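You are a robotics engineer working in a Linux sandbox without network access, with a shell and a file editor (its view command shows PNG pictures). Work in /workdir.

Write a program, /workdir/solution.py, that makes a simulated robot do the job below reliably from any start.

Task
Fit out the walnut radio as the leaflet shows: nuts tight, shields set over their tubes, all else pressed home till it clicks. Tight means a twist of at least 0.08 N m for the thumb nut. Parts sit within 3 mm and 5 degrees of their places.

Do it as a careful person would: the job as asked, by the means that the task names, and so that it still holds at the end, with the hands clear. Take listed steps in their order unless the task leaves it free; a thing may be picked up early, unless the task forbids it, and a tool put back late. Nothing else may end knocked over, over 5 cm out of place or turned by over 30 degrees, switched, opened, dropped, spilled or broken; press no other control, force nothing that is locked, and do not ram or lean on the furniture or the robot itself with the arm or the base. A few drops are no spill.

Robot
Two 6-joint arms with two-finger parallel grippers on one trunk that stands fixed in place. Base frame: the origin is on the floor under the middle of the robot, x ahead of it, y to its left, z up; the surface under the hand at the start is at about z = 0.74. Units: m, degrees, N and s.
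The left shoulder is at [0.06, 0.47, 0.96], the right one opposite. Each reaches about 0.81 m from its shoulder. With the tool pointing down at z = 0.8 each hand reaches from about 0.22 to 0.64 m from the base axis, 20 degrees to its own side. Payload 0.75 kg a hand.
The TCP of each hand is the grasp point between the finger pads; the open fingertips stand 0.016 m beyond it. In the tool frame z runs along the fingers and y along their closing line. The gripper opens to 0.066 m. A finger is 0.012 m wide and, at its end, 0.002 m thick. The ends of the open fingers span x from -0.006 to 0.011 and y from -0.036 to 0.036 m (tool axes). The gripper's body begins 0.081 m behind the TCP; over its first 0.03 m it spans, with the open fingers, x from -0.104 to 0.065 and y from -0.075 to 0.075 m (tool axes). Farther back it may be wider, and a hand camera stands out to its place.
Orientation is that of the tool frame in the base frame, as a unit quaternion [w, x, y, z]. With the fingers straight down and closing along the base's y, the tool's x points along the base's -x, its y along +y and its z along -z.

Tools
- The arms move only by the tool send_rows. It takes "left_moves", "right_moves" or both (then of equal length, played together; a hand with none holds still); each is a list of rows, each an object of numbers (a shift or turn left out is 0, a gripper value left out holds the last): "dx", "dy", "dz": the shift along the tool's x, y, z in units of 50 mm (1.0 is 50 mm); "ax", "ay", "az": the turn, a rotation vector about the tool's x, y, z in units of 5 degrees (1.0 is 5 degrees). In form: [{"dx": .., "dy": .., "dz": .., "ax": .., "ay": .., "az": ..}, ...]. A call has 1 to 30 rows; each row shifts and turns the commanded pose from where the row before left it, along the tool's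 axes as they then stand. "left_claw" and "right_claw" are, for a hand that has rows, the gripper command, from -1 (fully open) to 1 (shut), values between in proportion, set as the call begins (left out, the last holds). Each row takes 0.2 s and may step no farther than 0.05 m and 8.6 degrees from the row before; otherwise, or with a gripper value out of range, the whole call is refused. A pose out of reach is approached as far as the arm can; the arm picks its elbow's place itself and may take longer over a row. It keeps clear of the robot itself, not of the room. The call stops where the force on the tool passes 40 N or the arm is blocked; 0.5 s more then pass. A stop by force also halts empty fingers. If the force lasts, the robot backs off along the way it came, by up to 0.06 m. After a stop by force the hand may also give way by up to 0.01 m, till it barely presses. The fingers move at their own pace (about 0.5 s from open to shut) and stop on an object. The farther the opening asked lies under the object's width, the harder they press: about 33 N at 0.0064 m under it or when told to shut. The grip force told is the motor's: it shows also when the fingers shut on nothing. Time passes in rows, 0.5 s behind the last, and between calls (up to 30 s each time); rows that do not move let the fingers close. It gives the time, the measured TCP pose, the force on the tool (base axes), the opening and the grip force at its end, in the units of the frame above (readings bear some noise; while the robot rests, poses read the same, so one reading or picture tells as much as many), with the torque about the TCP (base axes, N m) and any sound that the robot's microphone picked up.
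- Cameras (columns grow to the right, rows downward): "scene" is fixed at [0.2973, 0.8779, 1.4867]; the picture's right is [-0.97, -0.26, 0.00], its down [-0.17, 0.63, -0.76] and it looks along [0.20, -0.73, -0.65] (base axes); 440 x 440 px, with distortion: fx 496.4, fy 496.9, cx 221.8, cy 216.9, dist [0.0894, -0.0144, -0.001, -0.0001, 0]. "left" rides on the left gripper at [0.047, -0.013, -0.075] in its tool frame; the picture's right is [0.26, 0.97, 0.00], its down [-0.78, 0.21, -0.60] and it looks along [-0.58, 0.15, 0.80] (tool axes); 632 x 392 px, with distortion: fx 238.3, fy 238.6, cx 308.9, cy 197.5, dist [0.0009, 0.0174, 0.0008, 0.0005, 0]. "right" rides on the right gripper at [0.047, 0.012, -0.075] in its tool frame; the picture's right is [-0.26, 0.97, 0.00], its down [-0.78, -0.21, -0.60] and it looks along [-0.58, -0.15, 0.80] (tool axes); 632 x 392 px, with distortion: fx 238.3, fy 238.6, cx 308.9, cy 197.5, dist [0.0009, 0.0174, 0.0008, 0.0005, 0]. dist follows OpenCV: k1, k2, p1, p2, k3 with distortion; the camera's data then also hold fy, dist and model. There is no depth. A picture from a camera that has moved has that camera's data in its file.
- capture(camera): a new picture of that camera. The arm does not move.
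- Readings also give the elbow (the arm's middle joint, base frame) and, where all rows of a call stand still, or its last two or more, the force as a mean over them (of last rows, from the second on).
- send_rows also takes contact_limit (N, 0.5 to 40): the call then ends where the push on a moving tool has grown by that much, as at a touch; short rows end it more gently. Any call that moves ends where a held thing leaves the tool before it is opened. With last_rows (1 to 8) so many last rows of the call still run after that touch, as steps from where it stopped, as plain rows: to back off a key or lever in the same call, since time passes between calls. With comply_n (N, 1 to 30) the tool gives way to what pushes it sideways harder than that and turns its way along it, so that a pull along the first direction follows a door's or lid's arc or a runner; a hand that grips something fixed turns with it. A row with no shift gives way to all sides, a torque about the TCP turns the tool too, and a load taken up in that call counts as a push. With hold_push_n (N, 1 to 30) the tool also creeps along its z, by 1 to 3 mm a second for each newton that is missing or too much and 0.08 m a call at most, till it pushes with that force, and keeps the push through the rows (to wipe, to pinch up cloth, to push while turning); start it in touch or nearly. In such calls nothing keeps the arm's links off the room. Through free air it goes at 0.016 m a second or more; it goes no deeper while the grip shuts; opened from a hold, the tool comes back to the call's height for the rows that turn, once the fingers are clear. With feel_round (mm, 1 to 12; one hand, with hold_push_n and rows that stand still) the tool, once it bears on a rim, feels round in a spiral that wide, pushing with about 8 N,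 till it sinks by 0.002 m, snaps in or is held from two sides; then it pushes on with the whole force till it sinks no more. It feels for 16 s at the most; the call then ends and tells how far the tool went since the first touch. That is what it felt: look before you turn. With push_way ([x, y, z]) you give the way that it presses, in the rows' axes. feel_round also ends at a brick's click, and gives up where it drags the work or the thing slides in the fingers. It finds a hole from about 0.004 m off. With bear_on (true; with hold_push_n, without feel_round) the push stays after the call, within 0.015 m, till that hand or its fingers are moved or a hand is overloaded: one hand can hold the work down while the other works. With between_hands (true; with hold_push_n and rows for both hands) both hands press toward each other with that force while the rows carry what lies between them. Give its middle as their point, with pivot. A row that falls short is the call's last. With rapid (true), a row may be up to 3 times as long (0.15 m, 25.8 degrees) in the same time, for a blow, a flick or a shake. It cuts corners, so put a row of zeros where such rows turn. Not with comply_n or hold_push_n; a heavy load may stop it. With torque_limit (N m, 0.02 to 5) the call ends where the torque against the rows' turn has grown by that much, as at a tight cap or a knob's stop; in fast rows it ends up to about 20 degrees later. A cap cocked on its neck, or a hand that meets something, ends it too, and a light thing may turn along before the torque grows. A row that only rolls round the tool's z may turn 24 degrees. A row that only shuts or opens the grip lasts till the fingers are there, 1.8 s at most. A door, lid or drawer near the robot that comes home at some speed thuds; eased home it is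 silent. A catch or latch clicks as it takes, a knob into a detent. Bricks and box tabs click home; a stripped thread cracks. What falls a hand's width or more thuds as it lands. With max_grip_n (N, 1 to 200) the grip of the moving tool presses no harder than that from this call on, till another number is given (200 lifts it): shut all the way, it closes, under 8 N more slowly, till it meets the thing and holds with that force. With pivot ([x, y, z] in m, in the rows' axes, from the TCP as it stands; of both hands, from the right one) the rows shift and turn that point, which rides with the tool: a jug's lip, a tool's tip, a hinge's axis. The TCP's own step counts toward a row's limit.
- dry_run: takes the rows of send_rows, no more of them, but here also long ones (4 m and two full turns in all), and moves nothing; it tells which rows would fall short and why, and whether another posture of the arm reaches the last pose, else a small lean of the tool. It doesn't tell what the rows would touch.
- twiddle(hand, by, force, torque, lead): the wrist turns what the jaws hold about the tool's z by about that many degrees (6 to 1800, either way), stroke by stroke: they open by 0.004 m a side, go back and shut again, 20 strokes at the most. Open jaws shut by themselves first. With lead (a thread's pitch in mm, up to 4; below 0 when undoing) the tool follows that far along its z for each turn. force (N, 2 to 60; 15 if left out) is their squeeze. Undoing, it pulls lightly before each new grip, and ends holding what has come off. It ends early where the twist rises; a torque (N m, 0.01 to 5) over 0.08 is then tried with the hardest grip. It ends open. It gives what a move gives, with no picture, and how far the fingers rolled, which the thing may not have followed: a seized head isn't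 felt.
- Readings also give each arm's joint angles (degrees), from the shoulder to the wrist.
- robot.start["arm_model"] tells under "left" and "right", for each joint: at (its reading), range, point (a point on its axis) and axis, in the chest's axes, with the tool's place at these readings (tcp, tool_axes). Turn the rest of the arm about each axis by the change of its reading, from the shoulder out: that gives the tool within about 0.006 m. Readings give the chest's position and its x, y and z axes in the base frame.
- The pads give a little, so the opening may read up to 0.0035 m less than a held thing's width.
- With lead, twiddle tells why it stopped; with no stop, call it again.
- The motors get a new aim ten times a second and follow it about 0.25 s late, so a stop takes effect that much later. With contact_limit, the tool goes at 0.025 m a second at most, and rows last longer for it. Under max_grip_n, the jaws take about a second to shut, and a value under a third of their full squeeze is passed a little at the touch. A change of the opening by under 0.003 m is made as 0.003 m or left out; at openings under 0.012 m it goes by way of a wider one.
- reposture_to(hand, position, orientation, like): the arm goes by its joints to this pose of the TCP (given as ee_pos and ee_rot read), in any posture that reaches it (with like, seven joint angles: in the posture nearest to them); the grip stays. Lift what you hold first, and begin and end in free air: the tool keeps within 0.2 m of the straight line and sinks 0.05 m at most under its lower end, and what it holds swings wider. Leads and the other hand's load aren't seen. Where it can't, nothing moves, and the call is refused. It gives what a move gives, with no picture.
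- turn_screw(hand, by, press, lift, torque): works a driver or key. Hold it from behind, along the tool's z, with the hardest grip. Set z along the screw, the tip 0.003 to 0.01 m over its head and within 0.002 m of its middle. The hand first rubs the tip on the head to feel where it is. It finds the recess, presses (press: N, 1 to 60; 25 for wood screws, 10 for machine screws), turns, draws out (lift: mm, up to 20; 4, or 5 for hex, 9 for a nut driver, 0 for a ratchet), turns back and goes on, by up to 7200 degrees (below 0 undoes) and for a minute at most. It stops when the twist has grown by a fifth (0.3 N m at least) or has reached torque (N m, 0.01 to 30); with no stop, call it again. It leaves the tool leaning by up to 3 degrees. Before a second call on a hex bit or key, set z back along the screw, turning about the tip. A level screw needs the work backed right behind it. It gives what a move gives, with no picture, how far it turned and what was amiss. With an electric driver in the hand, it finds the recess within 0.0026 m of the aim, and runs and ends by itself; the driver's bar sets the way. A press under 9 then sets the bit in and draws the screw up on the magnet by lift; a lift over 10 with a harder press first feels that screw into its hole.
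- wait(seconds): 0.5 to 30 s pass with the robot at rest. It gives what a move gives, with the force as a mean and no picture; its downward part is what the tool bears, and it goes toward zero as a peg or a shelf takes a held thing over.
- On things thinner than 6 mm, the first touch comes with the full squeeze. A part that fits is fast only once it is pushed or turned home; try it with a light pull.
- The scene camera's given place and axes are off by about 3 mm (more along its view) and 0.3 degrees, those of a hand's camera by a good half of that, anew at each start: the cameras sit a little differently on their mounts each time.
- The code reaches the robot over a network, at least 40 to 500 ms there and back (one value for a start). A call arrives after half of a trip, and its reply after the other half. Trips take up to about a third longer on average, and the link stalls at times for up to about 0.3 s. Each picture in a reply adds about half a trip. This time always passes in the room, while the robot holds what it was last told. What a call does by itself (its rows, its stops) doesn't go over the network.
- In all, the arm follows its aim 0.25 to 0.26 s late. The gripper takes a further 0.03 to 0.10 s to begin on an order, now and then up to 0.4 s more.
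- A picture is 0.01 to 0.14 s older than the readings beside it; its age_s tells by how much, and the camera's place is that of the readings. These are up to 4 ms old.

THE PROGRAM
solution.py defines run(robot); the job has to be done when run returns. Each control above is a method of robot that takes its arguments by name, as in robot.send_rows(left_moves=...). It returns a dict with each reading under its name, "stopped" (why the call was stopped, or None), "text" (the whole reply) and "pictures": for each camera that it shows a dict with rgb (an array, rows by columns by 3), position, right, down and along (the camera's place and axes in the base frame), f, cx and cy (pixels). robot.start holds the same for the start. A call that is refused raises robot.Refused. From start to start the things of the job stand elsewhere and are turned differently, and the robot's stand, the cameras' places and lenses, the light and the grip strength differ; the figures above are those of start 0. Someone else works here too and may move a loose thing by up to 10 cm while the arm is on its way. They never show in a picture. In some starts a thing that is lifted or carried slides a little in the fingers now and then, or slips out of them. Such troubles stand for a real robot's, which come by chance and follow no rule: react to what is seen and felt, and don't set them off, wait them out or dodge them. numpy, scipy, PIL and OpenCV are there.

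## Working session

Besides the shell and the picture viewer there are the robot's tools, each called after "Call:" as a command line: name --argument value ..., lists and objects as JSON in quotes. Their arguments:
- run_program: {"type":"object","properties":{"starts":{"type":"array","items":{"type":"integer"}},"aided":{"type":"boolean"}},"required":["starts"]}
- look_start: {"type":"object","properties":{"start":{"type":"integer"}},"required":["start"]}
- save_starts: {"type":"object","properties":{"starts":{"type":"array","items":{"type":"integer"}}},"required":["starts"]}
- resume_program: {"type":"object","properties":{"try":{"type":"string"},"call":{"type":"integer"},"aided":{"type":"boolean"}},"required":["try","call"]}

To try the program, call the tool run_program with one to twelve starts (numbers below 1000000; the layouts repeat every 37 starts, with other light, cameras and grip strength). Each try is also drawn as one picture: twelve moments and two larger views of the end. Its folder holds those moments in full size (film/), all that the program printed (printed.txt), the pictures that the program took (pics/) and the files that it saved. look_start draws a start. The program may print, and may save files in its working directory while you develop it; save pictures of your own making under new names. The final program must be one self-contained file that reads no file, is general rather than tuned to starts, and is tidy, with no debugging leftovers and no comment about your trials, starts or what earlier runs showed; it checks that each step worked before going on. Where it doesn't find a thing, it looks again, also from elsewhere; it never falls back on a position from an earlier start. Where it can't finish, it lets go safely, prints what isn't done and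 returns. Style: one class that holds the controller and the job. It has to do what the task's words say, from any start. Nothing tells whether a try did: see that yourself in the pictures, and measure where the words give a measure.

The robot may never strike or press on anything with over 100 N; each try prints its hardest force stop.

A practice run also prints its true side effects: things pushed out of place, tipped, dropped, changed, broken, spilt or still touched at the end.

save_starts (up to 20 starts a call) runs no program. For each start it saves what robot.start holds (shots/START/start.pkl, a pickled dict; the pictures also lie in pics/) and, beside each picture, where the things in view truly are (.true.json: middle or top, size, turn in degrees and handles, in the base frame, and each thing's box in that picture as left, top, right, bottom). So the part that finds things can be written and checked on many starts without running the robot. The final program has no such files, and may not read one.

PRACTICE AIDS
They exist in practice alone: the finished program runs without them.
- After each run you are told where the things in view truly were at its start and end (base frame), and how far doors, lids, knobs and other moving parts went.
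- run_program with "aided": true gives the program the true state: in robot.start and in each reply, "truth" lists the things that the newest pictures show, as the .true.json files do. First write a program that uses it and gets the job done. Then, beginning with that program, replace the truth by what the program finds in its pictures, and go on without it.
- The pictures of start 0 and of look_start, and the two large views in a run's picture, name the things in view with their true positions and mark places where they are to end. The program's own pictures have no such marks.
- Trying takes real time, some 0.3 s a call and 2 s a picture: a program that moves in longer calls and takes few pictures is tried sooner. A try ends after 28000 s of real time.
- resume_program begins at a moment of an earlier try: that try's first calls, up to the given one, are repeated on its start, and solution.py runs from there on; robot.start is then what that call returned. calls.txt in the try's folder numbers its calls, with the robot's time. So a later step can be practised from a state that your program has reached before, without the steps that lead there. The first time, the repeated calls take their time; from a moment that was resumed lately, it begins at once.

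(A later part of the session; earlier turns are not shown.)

Call:
run_program --starts '[7,43,45,76,50,54,55,56,74,77,80,84]' --aided true

```text
start 7: the program ran to its end; ended at 2088 s after 871 calls; force stops 0; side effects: none; picture: runs/040_start7/film.png
truly, at the start (base frame, m): walnut radio middle [0.478, 0.035, 0.78], turned -89.0 degrees; tube shield middle [0.597, 0.257, 0.79], turned -66.0 degrees; tube shield middle [0.625, 0.396, 0.79], turned -68.0 degrees; thumb nut middle [0.578, -0.33, 0.747], turned -109.0 degrees; thumb nut middle [0.503, -0.332, 0.747], turned -96.0 degrees; radio tube middle [0.431, 0.362, 0.791], turned -86.0 degrees; radio tube middle [0.501, 0.367, 0.791], turned -86.0 degrees; radio tube middle [0.436, 0.292, 0.791], turned -86.0 degrees; radio tube middle [0.506, 0.297, 0.791], turned -86.0 degrees; red coil middle [0.737, 0.36, 0.771], turned -119.0 degrees; green coil middle [0.356, 0.39, 0.771], turned -114.0 degrees; yellow coil middle [0.483, 0.463, 0.771], turned -78.0 degrees; tuning dial middle [0.402, -0.191, 0.752], turned -109.0 degrees; tuning dial middle [0.365, -0.283, 0.752], turned -108.0 degrees; small knob middle [0.633, -0.07, 0.752], turned -88.0 degrees; small knob middle [0.569, -0.165, 0.752], turned -70.0 degrees
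truly, at the end (base frame, m): walnut radio middle [0.441, 0.056, 0.78], turned -104.0 degrees; tube shield middle [0.534, 0.158, 0.85], turned -107.0 degrees; tube shield middle [0.519, 0.099, 0.85], turned -127.0 degrees; thumb nut middle [0.405, -0.077, 0.815], turned -114.0 degrees; thumb nut middle [0.417, -0.028, 0.815], turned -83.0 degrees; radio tube middle [0.49, -0.022, 0.845], turned -85.0 degrees; radio tube middle [0.534, 0.159, 0.845], turned -108.0 degrees; radio tube middle [0.505, 0.039, 0.845], turned -151.0 degrees; red coil middle [0.463, 0.146, 0.831], turned -150.0 degrees; yellow coil middle [0.434, 0.025, 0.831], turned -109.0 degrees; tuning dial middle [0.404, 0.183, 0.813], turned -147.0 degrees; tuning dial middle [0.386, 0.111, 0.813], turned -152.0 degrees; small knob middle [0.351, -0.035, 0.813], turned -127.0 degrees; small knob middle [0.366, 0.028, 0.813], turned -114.0 degrees; horn driver middle [0.476, -0.081, 0.823], turned -67.0 degrees; horn middle [0.438, -0.07, 0.922], turned -105.0 degrees
done 17 survey v14-25 17 42s;miss tube;slid v73 tube 1,-3,-0;TROUBLE 546 dial: it isn't where it was seen;survey v144-155 17 33s;slid v180 knob 1,-1,8;drawn [-10.    3.4] -3.8;drawn [-17.9   9.6] -7.2;drawn [-26.1  14.6] -10.5;drawn [-36.2  21.5] -14.9

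start 43: the program ran to its end; ended at 1685 s after 757 calls; force stops 0; side effects: none; picture: runs/040_start43/film.png
truly, at the start (base frame, m): walnut radio middle [0.512, 0.057, 0.78], turned -90.0 degrees; tube shield middle [0.592, 0.262, 0.79], turned -89.0 degrees; tube shield middle [0.636, 0.368, 0.79], turned -129.0 degrees; thumb nut middle [0.592, -0.241, 0.747], turned -100.0 degrees; thumb nut middle [0.503, -0.374, 0.747], turned -92.0 degrees; radio tube middle [0.409, 0.338, 0.791], turned -73.0 degrees; radio tube middle [0.476, 0.358, 0.791], turned -73.0 degrees; radio tube middle [0.43, 0.271, 0.791], turned -73.0 degrees; radio tube middle [0.497, 0.291, 0.791], turned -73.0 degrees; red coil middle [0.703, 0.445, 0.771], turned -56.0 degrees; green coil middle [0.435, 0.446, 0.771], turned -85.0 degrees; yellow coil middle [0.525, 0.478, 0.771], turned -119.0 degrees; tuning dial middle [0.363, -0.179, 0.752], turned -58.0 degrees; tuning dial middle [0.371, -0.298, 0.752], turned -122.0 degrees; small knob middle [0.431, -0.192, 0.752], turned -92.0 degrees; small knob middle [0.502, -0.249, 0.752], turned -109.0 degrees
truly, at the end (base frame, m): walnut radio middle [0.515, 0.058, 0.78], turned -89.0 degrees; tube shield middle [0.579, 0.181, 0.85], turned -113.0 degrees; tube shield middle [0.58, 0.119, 0.85], turned -172.0 degrees; thumb nut middle [0.513, -0.03, 0.815], turned -70.0 degrees; thumb nut middle [0.514, -0.08, 0.815], turned -74.0 degrees; radio tube middle [0.582, -0.005, 0.845], turned -134.0 degrees; radio tube middle [0.581, 0.057, 0.845], turned -119.0 degrees; red coil middle [0.513, 0.15, 0.831], turned -89.0 degrees; green coil middle [0.514, 0.088, 0.831], turned -137.0 degrees; yellow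 coil middle [0.515, 0.026, 0.831], turned 166.0 degrees; tuning dial middle [0.446, 0.171, 0.813], turned 15.0 degrees; tuning dial middle [0.448, 0.096, 0.813], turned -153.0 degrees; small knob middle [0.451, -0.054, 0.813], turned -82.0 degrees; small knob middle [0.45, 0.011, 0.813], turned -85.0 degrees; horn driver middle [0.583, -0.066, 0.823], turned -89.0 degrees; horn middle [0.544, -0.067, 0.921], turned -89.0 degrees
done 17 survey v13-24 17 57s;slid v59 tube 2,-8,-2;slid v105 shield 2,4,-0;>> 700 pop

start 45: the program ran to its end; ended at 1633 s after 742 calls; force stops 0; side effects: none; picture: runs/040_start45/film.png
truly, at the start (base frame, m): walnut radio middle [0.483, 0.037, 0.78], turned -94.0 degrees; tube shield middle [0.611, 0.271, 0.79], turned -95.0 degrees; tube shield middle [0.617, 0.362, 0.79], turned -92.0 degrees; thumb nut middle [0.579, -0.297, 0.747], turned -92.0 degrees; thumb nut middle [0.469, -0.346, 0.747], turned -103.0 degrees; radio tube middle [0.429, 0.325, 0.791], turned -91.0 degrees; radio tube middle [0.499, 0.323, 0.791], turned -91.0 degrees; radio tube middle [0.427, 0.255, 0.791], turned -91.0 degrees; radio tube middle [0.497, 0.253, 0.791], turned -91.0 degrees; red coil middle [0.628, 0.434, 0.771], turned -124.0 degrees; green coil middle [0.406, 0.389, 0.771], turned -77.0 degrees; yellow coil middle [0.472, 0.436, 0.771], turned -93.0 degrees; tuning dial middle [0.464, -0.183, 0.752], turned -110.0 degrees; tuning dial middle [0.376, -0.281, 0.752], turned -122.0 degrees; small knob middle [0.55, -0.173, 0.752], turned -101.0 degrees; small knob middle [0.532, -0.228, 0.752], turned -94.0 degrees
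truly, at the end (base frame, m): walnut radio middle [0.483, 0.037, 0.78], turned -94.0 degrees; tube shield middle [0.556, 0.154, 0.85], turned -123.0 degrees; tube shield middle [0.553, 0.091, 0.85], turned -133.0 degrees; thumb nut middle [0.473, -0.051, 0.815], turned -62.0 degrees; thumb nut middle [0.47, -0.101, 0.815], turned -72.0 degrees; radio tube middle [0.545, -0.031, 0.845], turned -151.0 degrees; radio tube middle [0.549, 0.031, 0.845], turned -137.0 degrees; red coil middle [0.489, 0.129, 0.831], turned -144.0 degrees; green coil middle [0.485, 0.067, 0.831], turned -92.0 degrees; yellow coil middle [0.481, 0.005, 0.831], turned -166.0 degrees; small knob middle [0.41, -0.069, 0.813], turned -112.0 degrees; horn driver middle [0.541, -0.092, 0.823], turned -88.0 degrees; horn middle [0.501, -0.089, 0.922], turned -95.0 degrees; tube block middle [0.461, 0.29, 0.748], turned -91.0 degrees
done 17 survey v14-25 17 53s;slid v64 tube -0,0,-4;slid v69 tube 0,-3,-1;slid v174 knob 0,-1,7

start 76: the program ran to its end; ended at 1818 s after 789 calls; force stops 0; side effects: none; picture: runs/040_start76/film.png
truly, at the start (base frame, m): walnut radio middle [0.484, 0.035, 0.78], turned -93.0 degrees; tube shield middle [0.614, 0.275, 0.79], turned -104.0 degrees; tube shield middle [0.648, 0.364, 0.79], turned -70.0 degrees; thumb nut middle [0.596, -0.306, 0.747], turned -92.0 degrees; thumb nut middle [0.485, -0.333, 0.747], turned -95.0 degrees; radio tube middle [0.387, 0.358, 0.791], turned -103.0 degrees; radio tube middle [0.455, 0.342, 0.791], turned -103.0 degrees; radio tube middle [0.371, 0.289, 0.791], turned -103.0 degrees; radio tube middle [0.439, 0.273, 0.791], turned -103.0 degrees; red coil middle [0.564, 0.484, 0.771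], turned -73.0 degrees; green coil middle [0.453, 0.477, 0.771], turned -58.0 degrees; yellow coil middle [0.545, 0.371, 0.771], turned -121.0 degrees; tuning dial middle [0.378, -0.195, 0.752], turned -76.0 degrees; tuning dial middle [0.385, -0.299, 0.752], turned -87.0 degrees; small knob middle [0.645, -0.081, 0.752], turned -84.0 degrees; small knob middle [0.467, -0.254, 0.752], turned -59.0 degrees
truly, at the end (base frame, m): walnut radio middle [0.458, 0.046, 0.78], turned -103.0 degrees; tube shield middle [0.549, 0.151, 0.85], turned -141.0 degrees; tube shield middle [0.536, 0.09, 0.85], turned -121.0 degrees; thumb nut middle [0.435, -0.039, 0.815], turned -77.0 degrees; thumb nut middle [0.424, -0.087, 0.815], turned -81.0 degrees; radio tube middle [0.508, -0.031, 0.845], turned -95.0 degrees; radio tube middle [0.522, 0.03, 0.845], turned -92.0 degrees; red coil middle [0.478, 0.136, 0.831], turned -108.0 degrees; green coil middle [0.465, 0.076, 0.831], turned -98.0 degrees; yellow coil middle [0.451, 0.015, 0.831], turned -166.0 degrees; tuning dial middle [0.402, 0.1, 0.813], turned -8.0 degrees; small knob middle [0.37, -0.047, 0.813], turned -93.0 degrees; small knob middle [0.384, 0.017, 0.813], turned -44.0 degrees; horn driver middle [0.495, -0.09, 0.823], turned -52.0 degrees; horn middle [0.457, -0.08, 0.922], turned -104.0 degrees; tube block middle [0.411, 0.316, 0.748], turned -103.0 degrees
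done 17 survey v14-25 17 49s;slid v78 tube -1,5,1;slid v81 tube -1,-4,1;drawn [-7.9  2.5] -3.1;drawn [-19.6   7. ] -7.4;drawn [-26.5   9.9] -9.8;slid v183 knob 1,-1,7

start 50: the program ran to its end; ended at 2364 s after 819 calls; force stops 0; side effects: none; picture: runs/040_start50/film.png
truly, at the start (base frame, m): walnut radio middle [0.537, 0.044, 0.78], turned -88.0 degrees; tube shield middle [0.656, 0.263, 0.79], turned -119.0 degrees; tube shield middle [0.722, 0.349, 0.79], turned -106.0 degrees; thumb nut middle [0.526, -0.27, 0.747], turned -90.0 degrees; thumb nut middle [0.42, -0.335, 0.747], turned -77.0 degrees; radio tube middle [0.425, 0.327, 0.791], turned -84.0 degrees; radio tube middle [0.494, 0.333, 0.791], turned -84.0 degrees; radio tube middle [0.432, 0.257, 0.791], turned -84.0 degrees; radio tube middle [0.501, 0.264, 0.791], turned -84.0 degrees; red coil middle [0.601, 0.452, 0.771], turned -86.0 degrees; green coil middle [0.362, 0.422, 0.771], turned -57.0 degrees; yellow coil middle [0.469, 0.459, 0.771], turned -91.0 degrees; tuning dial middle [0.336, -0.085, 0.752], turned -89.0 degrees; tuning dial middle [0.476, -0.203, 0.752], turned -99.0 degrees; small knob middle [0.572, -0.174, 0.752], turned -88.0 degrees; small knob middle [0.541, -0.226, 0.752], turned -98.0 degrees
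truly, at the end (base frame, m): walnut radio middle [0.54, 0.045, 0.78], turned -88.0 degrees; tube shield middle [0.603, 0.106, 0.85], turned -149.0 degrees; tube shield middle [0.825, 0.331, 0.764], turned -98.0 degrees; thumb nut middle [0.54, -0.043, 0.815], turned -105.0 degrees; radio tube middle [0.601, 0.169, 0.845], turned -93.0 degrees; radio tube middle [0.608, -0.017, 0.845], turned -48.0 degrees; radio tube middle [0.606, 0.045, 0.845], turned -52.0 degrees; red coil middle [0.601, 0.452, 0.771], turned -86.0 degrees; green coil middle [0.362, 0.422, 0.771], turned -57.0 degrees; yellow coil middle [0.469, 0.459, 0.771], turned -91.0 degrees; tuning dial middle [0.476, -0.203, 0.752], turned -99.0 degrees; horn middle [0.639, -0.317, 0.84], turned -7.0 degrees; tube block middle [0.462, 0.295, 0.748], turned -85.0 degrees
done 7 survey v12-23 17 53s;slid v59 tube 1,-3,-2;>> 429 stopped in row 7 (left hand): the held thing left the tool; ;TROUBLE 430 shield: stopped in row 7 (left hand): the held thing left th;survey v107-118 17 40s;TROUBLE 464 shield: it isn't where it was seen;survey v121-144 17 85s;TROUBLE 518 shield: no hand can bring it to its place;survey v146-179 17 115s;TROUBLE 593 shield: no hand can bring it to its place;survey v181-214 17 117s;TROUBLE 668 shield: no hand can bring it to its place;survey v216-249 17 116s;TROUBLE 743 shield: no hand can bring it to its place;survey v251-284 17 124s;TROUBLE 818 shield: no hand can bring it to its place;GAVE UP the shield can't be fitted

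start 54: the program ran to its end; ended at 1757 s after 753 calls; force stops 0; side effects: none; picture: runs/040_start54/film.png
truly, at the start (base frame, m): walnut radio middle [0.496, 0.05, 0.78], turned -94.0 degrees; tube shield middle [0.551, 0.304, 0.79], turned -72.0 degrees; tube shield middle [0.648, 0.332, 0.79], turned -91.0 degrees; thumb nut middle [0.567, -0.288, 0.747], turned -67.0 degrees; thumb nut middle [0.464, -0.379, 0.747], turned -103.0 degrees; radio tube middle [0.391, 0.358, 0.791], turned -79.0 degrees; radio tube middle [0.46, 0.371, 0.791], turned -79.0 degrees; radio tube middle [0.404, 0.289, 0.791], turned -79.0 degrees; radio tube middle [0.473, 0.302, 0.791], turned -79.0 degrees; red coil middle [0.628, 0.445, 0.771], turned -99.0 degrees; green coil middle [0.46, 0.443, 0.771], turned -77.0 degrees; yellow coil middle [0.555, 0.432, 0.771], turned -77.0 degrees; tuning dial middle [0.391, -0.205, 0.752], turned -87.0 degrees; tuning dial middle [0.465, -0.311, 0.752], turned -93.0 degrees; small knob middle [0.466, -0.153, 0.752], turned -95.0 degrees; small knob middle [0.501, -0.202, 0.752], turned -92.0 degrees
truly, at the end (base frame, m): walnut radio middle [0.495, 0.049, 0.78], turned -94.0 degrees; tube shield middle [0.57, 0.166, 0.85], turned -98.0 degrees; tube shield middle [0.566, 0.104, 0.85], turned -128.0 degrees; thumb nut middle [0.486, -0.039, 0.815], turned -55.0 degrees; thumb nut middle [0.483, -0.089, 0.815], turned -72.0 degrees; radio tube middle [0.557, -0.019, 0.845], turned -141.0 degrees; radio tube middle [0.561, 0.043, 0.845], turned -128.0 degrees; red coil middle [0.501, 0.141, 0.831], turned -133.0 degrees; green coil middle [0.497, 0.079, 0.831], turned -104.0 degrees; yellow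 coil middle [0.493, 0.017, 0.831], turned -119.0 degrees; tuning dial middle [0.432, 0.093, 0.813], turned -114.0 degrees; tuning dial middle [0.437, 0.168, 0.813], turned -115.0 degrees; small knob middle [0.423, -0.057, 0.813], turned -115.0 degrees; small knob middle [0.427, 0.008, 0.813], turned -70.0 degrees; horn driver middle [0.553, -0.08, 0.823], turned -72.0 degrees; horn middle [0.514, -0.077, 0.922], turned -95.0 degrees
done 17 survey v14-25 17 46s;slid v60 tube 2,-2,-4;slid v79 tube -3,3,1;slid v80 tube 2,-6,-2

start 55: the program ran to its end; ended at 1970 s after 821 calls; force stops 0; side effects: none; picture: runs/040_start55/film.png
truly, at the start (base frame, m): walnut radio middle [0.551, 0.041, 0.78], turned -86.0 degrees; tube shield middle [0.627, 0.28, 0.79], turned -102.0 degrees; tube shield middle [0.633, 0.355, 0.79], turned -114.0 degrees; thumb nut middle [0.516, -0.304, 0.747], turned -93.0 degrees; thumb nut middle [0.462, -0.34, 0.747], turned -109.0 degrees; radio tube middle [0.456, 0.335, 0.791], turned -70.0 degrees; radio tube middle [0.521, 0.36, 0.791], turned -70.0 degrees; radio tube middle [0.48, 0.27, 0.791], turned -70.0 degrees; radio tube middle [0.546, 0.294, 0.791], turned -70.0 degrees; red coil middle [0.645, 0.427, 0.771], turned -67.0 degrees; green coil middle [0.479, 0.477, 0.771], turned -68.0 degrees; yellow coil middle [0.552, 0.448, 0.771], turned -99.0 degrees; tuning dial middle [0.438, -0.2, 0.752], turned -99.0 degrees; tuning dial middle [0.401, -0.287, 0.752], turned -81.0 degrees; small knob middle [0.511, -0.17, 0.752], turned -97.0 degrees; small knob middle [0.562, -0.259, 0.752], turned -88.0 degrees
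truly, at the end (base frame, m): walnut radio middle [0.555, 0.042, 0.78], turned -84.0 degrees; tube shield middle [0.614, 0.107, 0.85], turned -161.0 degrees; tube shield middle [0.608, 0.17, 0.85], turned -146.0 degrees; thumb nut middle [0.559, -0.046, 0.815], turned -115.0 degrees; thumb nut middle [0.564, -0.096, 0.815], turned -136.0 degrees; radio tube middle [0.626, -0.015, 0.845], turned -130.0 degrees; radio tube middle [0.62, 0.046, 0.845], turned -132.0 degrees; red coil middle [0.545, 0.133, 0.831], turned -83.0 degrees; green coil middle [0.552, 0.072, 0.831], turned -124.0 degrees; yellow coil middle [0.558, 0.01, 0.831], turned 176.0 degrees; tuning dial middle [0.485, 0.075, 0.813], turned -127.0 degrees; tuning dial middle [0.477, 0.15, 0.813], turned -114.0 degrees; small knob middle [0.5, -0.074, 0.813], turned -118.0 degrees; small knob middle [0.493, -0.009, 0.813], turned -79.0 degrees; horn driver middle [0.632, -0.076, 0.824], turned -108.0 degrees; horn middle [0.593, -0.079, 0.923], turned -85.0 degrees
done 17 survey v12-23 17 51s;TROUBLE 157 nut: it isn't where it was seen;survey v43-54 17 43s;slid v78 tube -0,0,-4;slid v87 tube -0,0,-4

start 56: the program ran to its end; ended at 1763 s after 768 calls; force stops 0; side effects: none; picture: runs/040_start56/film.png
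truly, at the start (base frame, m): walnut radio middle [0.543, 0.063, 0.78], turned -95.0 degrees; tube shield middle [0.601, 0.282, 0.79], turned -85.0 degrees; tube shield middle [0.614, 0.403, 0.79], turned -68.0 degrees; thumb nut middle [0.583, -0.315, 0.747], turned -97.0 degrees; thumb nut middle [0.532, -0.286, 0.747], turned -107.0 degrees; radio tube middle [0.431, 0.376, 0.791], turned -92.0 degrees; radio tube middle [0.501, 0.373, 0.791], turned -92.0 degrees; radio tube middle [0.428, 0.306, 0.791], turned -92.0 degrees; radio tube middle [0.498, 0.303, 0.791], turned -92.0 degrees; red coil middle [0.698, 0.348, 0.771], turned -83.0 degrees; green coil middle [0.363, 0.342, 0.771], turned -88.0 degrees; yellow coil middle [0.53, 0.475, 0.771], turned -119.0 degrees; tuning dial middle [0.354, -0.131, 0.752], turned -79.0 degrees; tuning dial middle [0.453, -0.273, 0.752], turned -89.0 degrees; small knob middle [0.619, -0.14, 0.752], turned -83.0 degrees; small knob middle [0.541, -0.161, 0.752], turned -82.0 degrees
truly, at the end (base frame, m): walnut radio middle [0.545, 0.063, 0.78], turned -94.0 degrees; tube shield middle [0.616, 0.118, 0.85], turned -158.0 degrees; tube shield middle [0.62, 0.18, 0.85], turned -119.0 degrees; thumb nut middle [0.535, -0.025, 0.815], turned -102.0 degrees; thumb nut middle [0.531, -0.074, 0.815], turned -90.0 degrees; radio tube middle [0.606, -0.005, 0.845], turned -152.0 degrees; radio tube middle [0.611, 0.056, 0.845], turned -153.0 degrees; red coil middle [0.551, 0.155, 0.831], turned -106.0 degrees; green coil middle [0.547, 0.093, 0.831], turned -148.0 degrees; yellow coil middle [0.543, 0.031, 0.831], turned 167.0 degrees; tuning dial middle [0.487, 0.182, 0.813], turned -19.0 degrees; tuning dial middle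 [0.482, 0.107, 0.813], turned -107.0 degrees; small knob middle [0.472, -0.042, 0.813], turned -99.0 degrees; small knob middle [0.476, 0.023, 0.813], turned -66.0 degrees; horn driver middle [0.602, -0.066, 0.823], turned -107.0 degrees; horn middle [0.563, -0.063, 0.922], turned -95.0 degrees
done 17 survey v12-23 17 51s;slid v60 tube 1,-3,-1;slid v63 tube 0,-3,-0;slid v107 shield 3,6,-1;slid v183 driver 1,-1,-3

start 74: the program ran to its end; ended at 1849 s after 787 calls; force stops 0; side effects: none; picture: runs/040_start74/film.png
truly, at the start (base frame, m): walnut radio middle [0.551, 0.059, 0.78], turned -96.0 degrees; tube shield middle [0.687, 0.277, 0.79], turned -84.0 degrees; tube shield middle [0.665, 0.356, 0.79], turned -66.0 degrees; thumb nut middle [0.583, -0.321, 0.747], turned -116.0 degrees; thumb nut middle [0.526, -0.378, 0.747], turned -107.0 degrees; radio tube middle [0.432, 0.362, 0.791], turned -92.0 degrees; radio tube middle [0.502, 0.359, 0.791], turned -92.0 degrees; radio tube middle [0.429, 0.292, 0.791], turned -92.0 degrees; radio tube middle [0.499, 0.29, 0.791], turned -92.0 degrees; red coil middle [0.645, 0.433, 0.771], turned -85.0 degrees; green coil middle [0.424, 0.468, 0.771], turned -64.0 degrees; yellow coil middle [0.525, 0.438, 0.771], turned -63.0 degrees; tuning dial middle [0.343, -0.054, 0.752], turned -70.0 degrees; tuning dial middle [0.47, -0.2, 0.752], turned -94.0 degrees; small knob middle [0.535, -0.175, 0.752], turned -89.0 degrees; small knob middle [0.513, -0.263, 0.752], turned -75.0 degrees
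truly, at the end (base frame, m): walnut radio middle [0.552, 0.059, 0.78], turned -96.0 degrees; tube shield middle [0.63, 0.173, 0.85], turned -110.0 degrees; tube shield middle [0.625, 0.111, 0.85], turned -148.0 degrees; thumb nut middle [0.539, -0.028, 0.815], turned -68.0 degrees; thumb nut middle [0.534, -0.078, 0.815], turned -72.0 degrees; radio tube middle [0.611, -0.011, 0.845], turned -154.0 degrees; radio tube middle [0.618, 0.05, 0.845], turned -152.0 degrees; red coil middle [0.562, 0.151, 0.831], turned -114.0 degrees; green coil middle [0.555, 0.089, 0.831], turned -146.0 degrees; yellow coil middle [0.549, 0.027, 0.831], turned -146.0 degrees; tuning dial middle [0.498, 0.18, 0.813], turned -42.0 degrees; small knob middle [0.475, -0.043, 0.813], turned -54.0 degrees; horn driver middle [0.605, -0.072, 0.823], turned -70.0 degrees; horn middle [0.566, -0.067, 0.922], turned -97.0 degrees; tube block middle [0.463, 0.326, 0.748], turned -92.0 degrees
done 17 survey v11-22 17 43s

start 77: the program ran to its end; ended at 1987 s after 872 calls; force stops 0; side effects: none; picture: runs/040_start77/film.png
truly, at the start (base frame, m): walnut radio middle [0.565, 0.041, 0.78], turned -90.0 degrees; tube shield middle [0.557, 0.288, 0.79], turned -114.0 degrees; tube shield middle [0.632, 0.397, 0.79], turned -53.0 degrees; thumb nut middle [0.514, -0.289, 0.747], turned -106.0 degrees; thumb nut middle [0.415, -0.378, 0.747], turned -63.0 degrees; radio tube middle [0.381, 0.321, 0.791], turned -87.0 degrees; radio tube middle [0.451, 0.324, 0.791], turned -87.0 degrees; radio tube middle [0.384, 0.251, 0.791], turned -87.0 degrees; radio tube middle [0.454, 0.254, 0.791], turned -87.0 degrees; red coil middle [0.731, 0.392, 0.771], turned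 -59.0 degrees; green coil middle [0.413, 0.401, 0.771], turned -68.0 degrees; yellow coil middle [0.531, 0.413, 0.771], turned -82.0 degrees; tuning dial middle [0.39, -0.161, 0.752], turned -52.0 degrees; tuning dial middle [0.367, -0.26, 0.752], turned -67.0 degrees; small knob middle [0.467, -0.204, 0.752], turned -68.0 degrees; small knob middle [0.538, -0.168, 0.752], turned -83.0 degrees
truly, at the end (base frame, m): walnut radio middle [0.569, 0.041, 0.78], turned -88.0 degrees; tube shield middle [0.632, 0.164, 0.85], turned -167.0 degrees; tube shield middle [0.634, 0.102, 0.85], turned -63.0 degrees; thumb nut middle [0.567, -0.047, 0.815], turned -137.0 degrees; thumb nut middle [0.568, -0.097, 0.815], turned -92.0 degrees; radio tube middle [0.636, -0.021, 0.845], turned -154.0 degrees; radio tube middle [0.635, 0.041, 0.845], turned -140.0 degrees; red coil middle [0.566, 0.133, 0.831], turned -71.0 degrees; green coil middle [0.568, 0.071, 0.831], turned -123.0 degrees; yellow coil middle [0.57, 0.009, 0.831], turned -162.0 degrees; tuning dial middle [0.5, 0.154, 0.813], turned 20.0 degrees; tuning dial middle [0.502, 0.079, 0.813], turned -95.0 degrees; small knob middle [0.506, -0.071, 0.813], turned -59.0 degrees; small knob middle [0.504, -0.006, 0.813], turned -84.0 degrees; horn driver middle [0.638, -0.082, 0.823], turned -111.0 degrees; horn middle [0.598, -0.082, 0.922], turned -91.0 degrees
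done 17 survey v11-22 17 54s;miss tube;miss tube;miss tube;slid v130 green coil -1,-3,-1;slid v193 horn -3,-1,4

start 80: the program ran to its end; ended at 1782 s after 799 calls; force stops 0; side effects: none; picture: runs/040_start80/film.png
truly, at the start (base frame, m): walnut radio middle [0.512, 0.057, 0.78], turned -90.0 degrees; tube shield middle [0.592, 0.262, 0.79], turned -89.0 degrees; tube shield middle [0.636, 0.368, 0.79], turned -129.0 degrees; thumb nut middle [0.592, -0.241, 0.747], turned -100.0 degrees; thumb nut middle [0.503, -0.374, 0.747], turned -92.0 degrees; radio tube middle [0.409, 0.337, 0.791], turned -73.0 degrees; radio tube middle [0.476, 0.358, 0.791], turned -73.0 degrees; radio tube middle [0.43, 0.271, 0.791], turned -73.0 degrees; radio tube middle [0.497, 0.291, 0.791], turned -73.0 degrees; red coil middle [0.703, 0.445, 0.771], turned -56.0 degrees; green coil middle [0.436, 0.446, 0.771], turned -86.0 degrees; yellow coil middle [0.526, 0.478, 0.771], turned -119.0 degrees; tuning dial middle [0.362, -0.179, 0.752], turned -58.0 degrees; tuning dial middle [0.37, -0.299, 0.752], turned -122.0 degrees; small knob middle [0.431, -0.192, 0.752], turned -92.0 degrees; small knob middle [0.502, -0.249, 0.752], turned -109.0 degrees
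truly, at the end (base frame, m): walnut radio middle [0.515, 0.058, 0.78], turned -88.0 degrees; tube shield middle [0.579, 0.182, 0.85], turned -96.0 degrees; tube shield middle [0.58, 0.12, 0.85], turned -168.0 degrees; thumb nut middle [0.513, -0.03, 0.815], turned -70.0 degrees; thumb nut middle [0.515, -0.08, 0.815], turned -73.0 degrees; radio tube middle [0.583, -0.004, 0.845], turned -132.0 degrees; radio tube middle [0.581, 0.058, 0.845], turned -119.0 degrees; red coil middle [0.513, 0.15, 0.831], turned -89.0 degrees; green coil middle [0.514, 0.088, 0.831], turned -138.0 degrees; yellow coil middle [0.516, 0.026, 0.831], turned 164.0 degrees; tuning dial middle [0.446, 0.171, 0.813], turned 14.0 degrees; tuning dial middle [0.448, 0.096, 0.813], turned -136.0 degrees; small knob middle [0.452, -0.054, 0.813], turned -82.0 degrees; small knob middle [0.45, 0.011, 0.813], turned -85.0 degrees; horn driver middle [0.584, -0.065, 0.823], turned -89.0 degrees; horn middle [0.545, -0.066, 0.922], turned -89.0 degrees
done 17 survey v13-24 17 56s;slid v59 tube 1,-4,0;miss tube;slid v63 tube 1,-2,-0;TROUBLE 559 dial: it isn't where it was seen;survey v152-163 17 37s;miss horn

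start 84: the program ran to its end; ended at 1925 s after 817 calls; force stops 0; side effects: none; picture: runs/040_start84/film.png
truly, at the start (base frame, m): walnut radio middle [0.547, 0.054, 0.78], turned -85.0 degrees; tube shield middle [0.554, 0.328, 0.79], turned -78.0 degrees; tube shield middle [0.639, 0.321, 0.79], turned -102.0 degrees; thumb nut middle [0.57, -0.273, 0.747], turned -82.0 degrees; thumb nut middle [0.578, -0.35, 0.747], turned -115.0 degrees; radio tube middle [0.396, 0.363, 0.791], turned -99.0 degrees; radio tube middle [0.465, 0.352, 0.791], turned -99.0 degrees; radio tube middle [0.384, 0.294, 0.791], turned -99.0 degrees; radio tube middle [0.453, 0.282, 0.791], turned -99.0 degrees; red coil middle [0.711, 0.323, 0.771], turned -122.0 degrees; green coil middle [0.391, 0.441, 0.771], turned -54.0 degrees; yellow coil middle [0.464, 0.453, 0.771], turned -92.0 degrees; tuning dial middle [0.373, -0.107, 0.752], turned -103.0 degrees; tuning dial middle [0.407, -0.304, 0.752], turned -65.0 degrees; small knob middle [0.443, -0.173, 0.752], turned -87.0 degrees; small knob middle [0.498, -0.178, 0.752], turned -72.0 degrees
truly, at the end (base frame, m): walnut radio middle [0.551, 0.054, 0.78], turned -83.0 degrees; tube shield middle [0.603, 0.183, 0.85], turned -105.0 degrees; tube shield middle [0.61, 0.122, 0.85], turned -150.0 degrees; radio tube middle [0.624, -0.001, 0.845], turned -156.0 degrees; radio tube middle [0.616, 0.06, 0.845], turned -155.0 degrees; red coil middle [0.54, 0.146, 0.831], turned -144.0 degrees; green coil middle [0.547, 0.084, 0.831], turned -118.0 degrees; yellow coil middle [0.554, 0.022, 0.831], turned -177.0 degrees; tuning dial middle [0.471, 0.161, 0.813], turned -63.0 degrees;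 tuning dial middle [0.48, 0.086, 0.813], turned -82.0 degrees; small knob middle [0.498, -0.063, 0.813], turned -81.0 degrees; horn middle [0.591, -0.066, 0.922], turned -85.0 degrees; tube block middle [0.423, 0.323, 0.748], turned -99.0 degrees
done 17 survey v12-23 17 53s;slid v62 tube 1,-5,-3;slid v98 shield 6,9,2;slid v155 dial 2,4,-1
```

```bash
cd /workdir && ls && ls runs | tail -5 && wc -l src/*.py && ls runs/040_* | head -50
```

```text
arm1.pkl
arm1.py
arm2.py
b1.pkl
b2.pkl
be.py
be2.py
be3.py
bs.py
cal1.py
cal2.py
cal3.py
cal4.py
ckl.py
core.py
cov.py
cov2.py
crop.py
det1.py
det2.py
det3.py
det4.py
dv.py
e1.py
e10.py
e2.py
e3.py
e4.py
e5.py
e6.py
e7.py
e8.py
e9.py
ed.py
elev.py
exp
fing.py
fing2.py
fp.py
full.py
geo.py
he.py
horn1.py
horn2.py
hv.py
kb.py
kb2.py
kb3.py
lay.py
lay2.py
lf.py
mk.sh
mont.py
o1.txt
o2.txt
old
ortho.py
pics
pk.py
pl.py
pl2.py
poses1.pkl
poses2.pkl
poses3.pkl
prof.py
prof2.py
prof3.py
prof4.py
prof5.py
pv.py
rmont.py
runs
sg.py
shots
shp.py
sl.py
solution.py
sp.py
src
start0
sv.py
t1.py
t10.py
t11.py
t12.py
t13.py
t14.py
t15.py
t16.py
t17.py
t18.py
t19.py
t2.py
t20.py
t21.py
t22.py
t23.py
t24.py
t25.py
t26.py
t27.py
t3.py
t30.py
t31.py
t32.py
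t33.py
t34.py
t35.py
t36.py
t4.py
t5.py
t6.py
t7.py
t8.py
t9.py
tr.py
tube2.py
v
vis.py
z.py
040_start74
040_start76
040_start77
040_start80
040_start84
   83 src/a_head.py
   94 src/b_geo.py
  208 src/c_vis.py
   89 src/c_wshape.py
   67 src/c_xkinds.py
  310 src/d_cls.py
   93 src/e_find.py
  157 src/f_plan.py
  426 src/g_job.py
    4 src/z_run.py
 1531 total
runs/040_start43:
calls.txt
ck_00.pkl
ck_01.pkl
ck_02.pkl
ck_03.pkl
ck_04.pkl
ck_05.pkl
ck_06.pkl
ck_07.pkl
ck_08.pkl
ck_09.pkl
ck_10.pkl
ck_11.pkl
ck_12.pkl
ck_13.pkl
ck_14.pkl
ck_15.pkl
ck_16.pkl
ck_17.pkl
film
film.png
log.pkl
log.txt
pics
printed.txt
solution.py
v001.pkl
v002.pkl
v003.pkl
v004.pkl
v005.pkl
v006.pkl
v007.pkl
v008.pkl
v009.pkl
v010.pkl
v011.pkl
v012.pkl
v013.pkl
v014.pkl
v015.pkl
v016.pkl
v017.pkl
v018.pkl
v019.pkl
v020.pkl
v021.pkl
v022.pkl
v023.pkl
```

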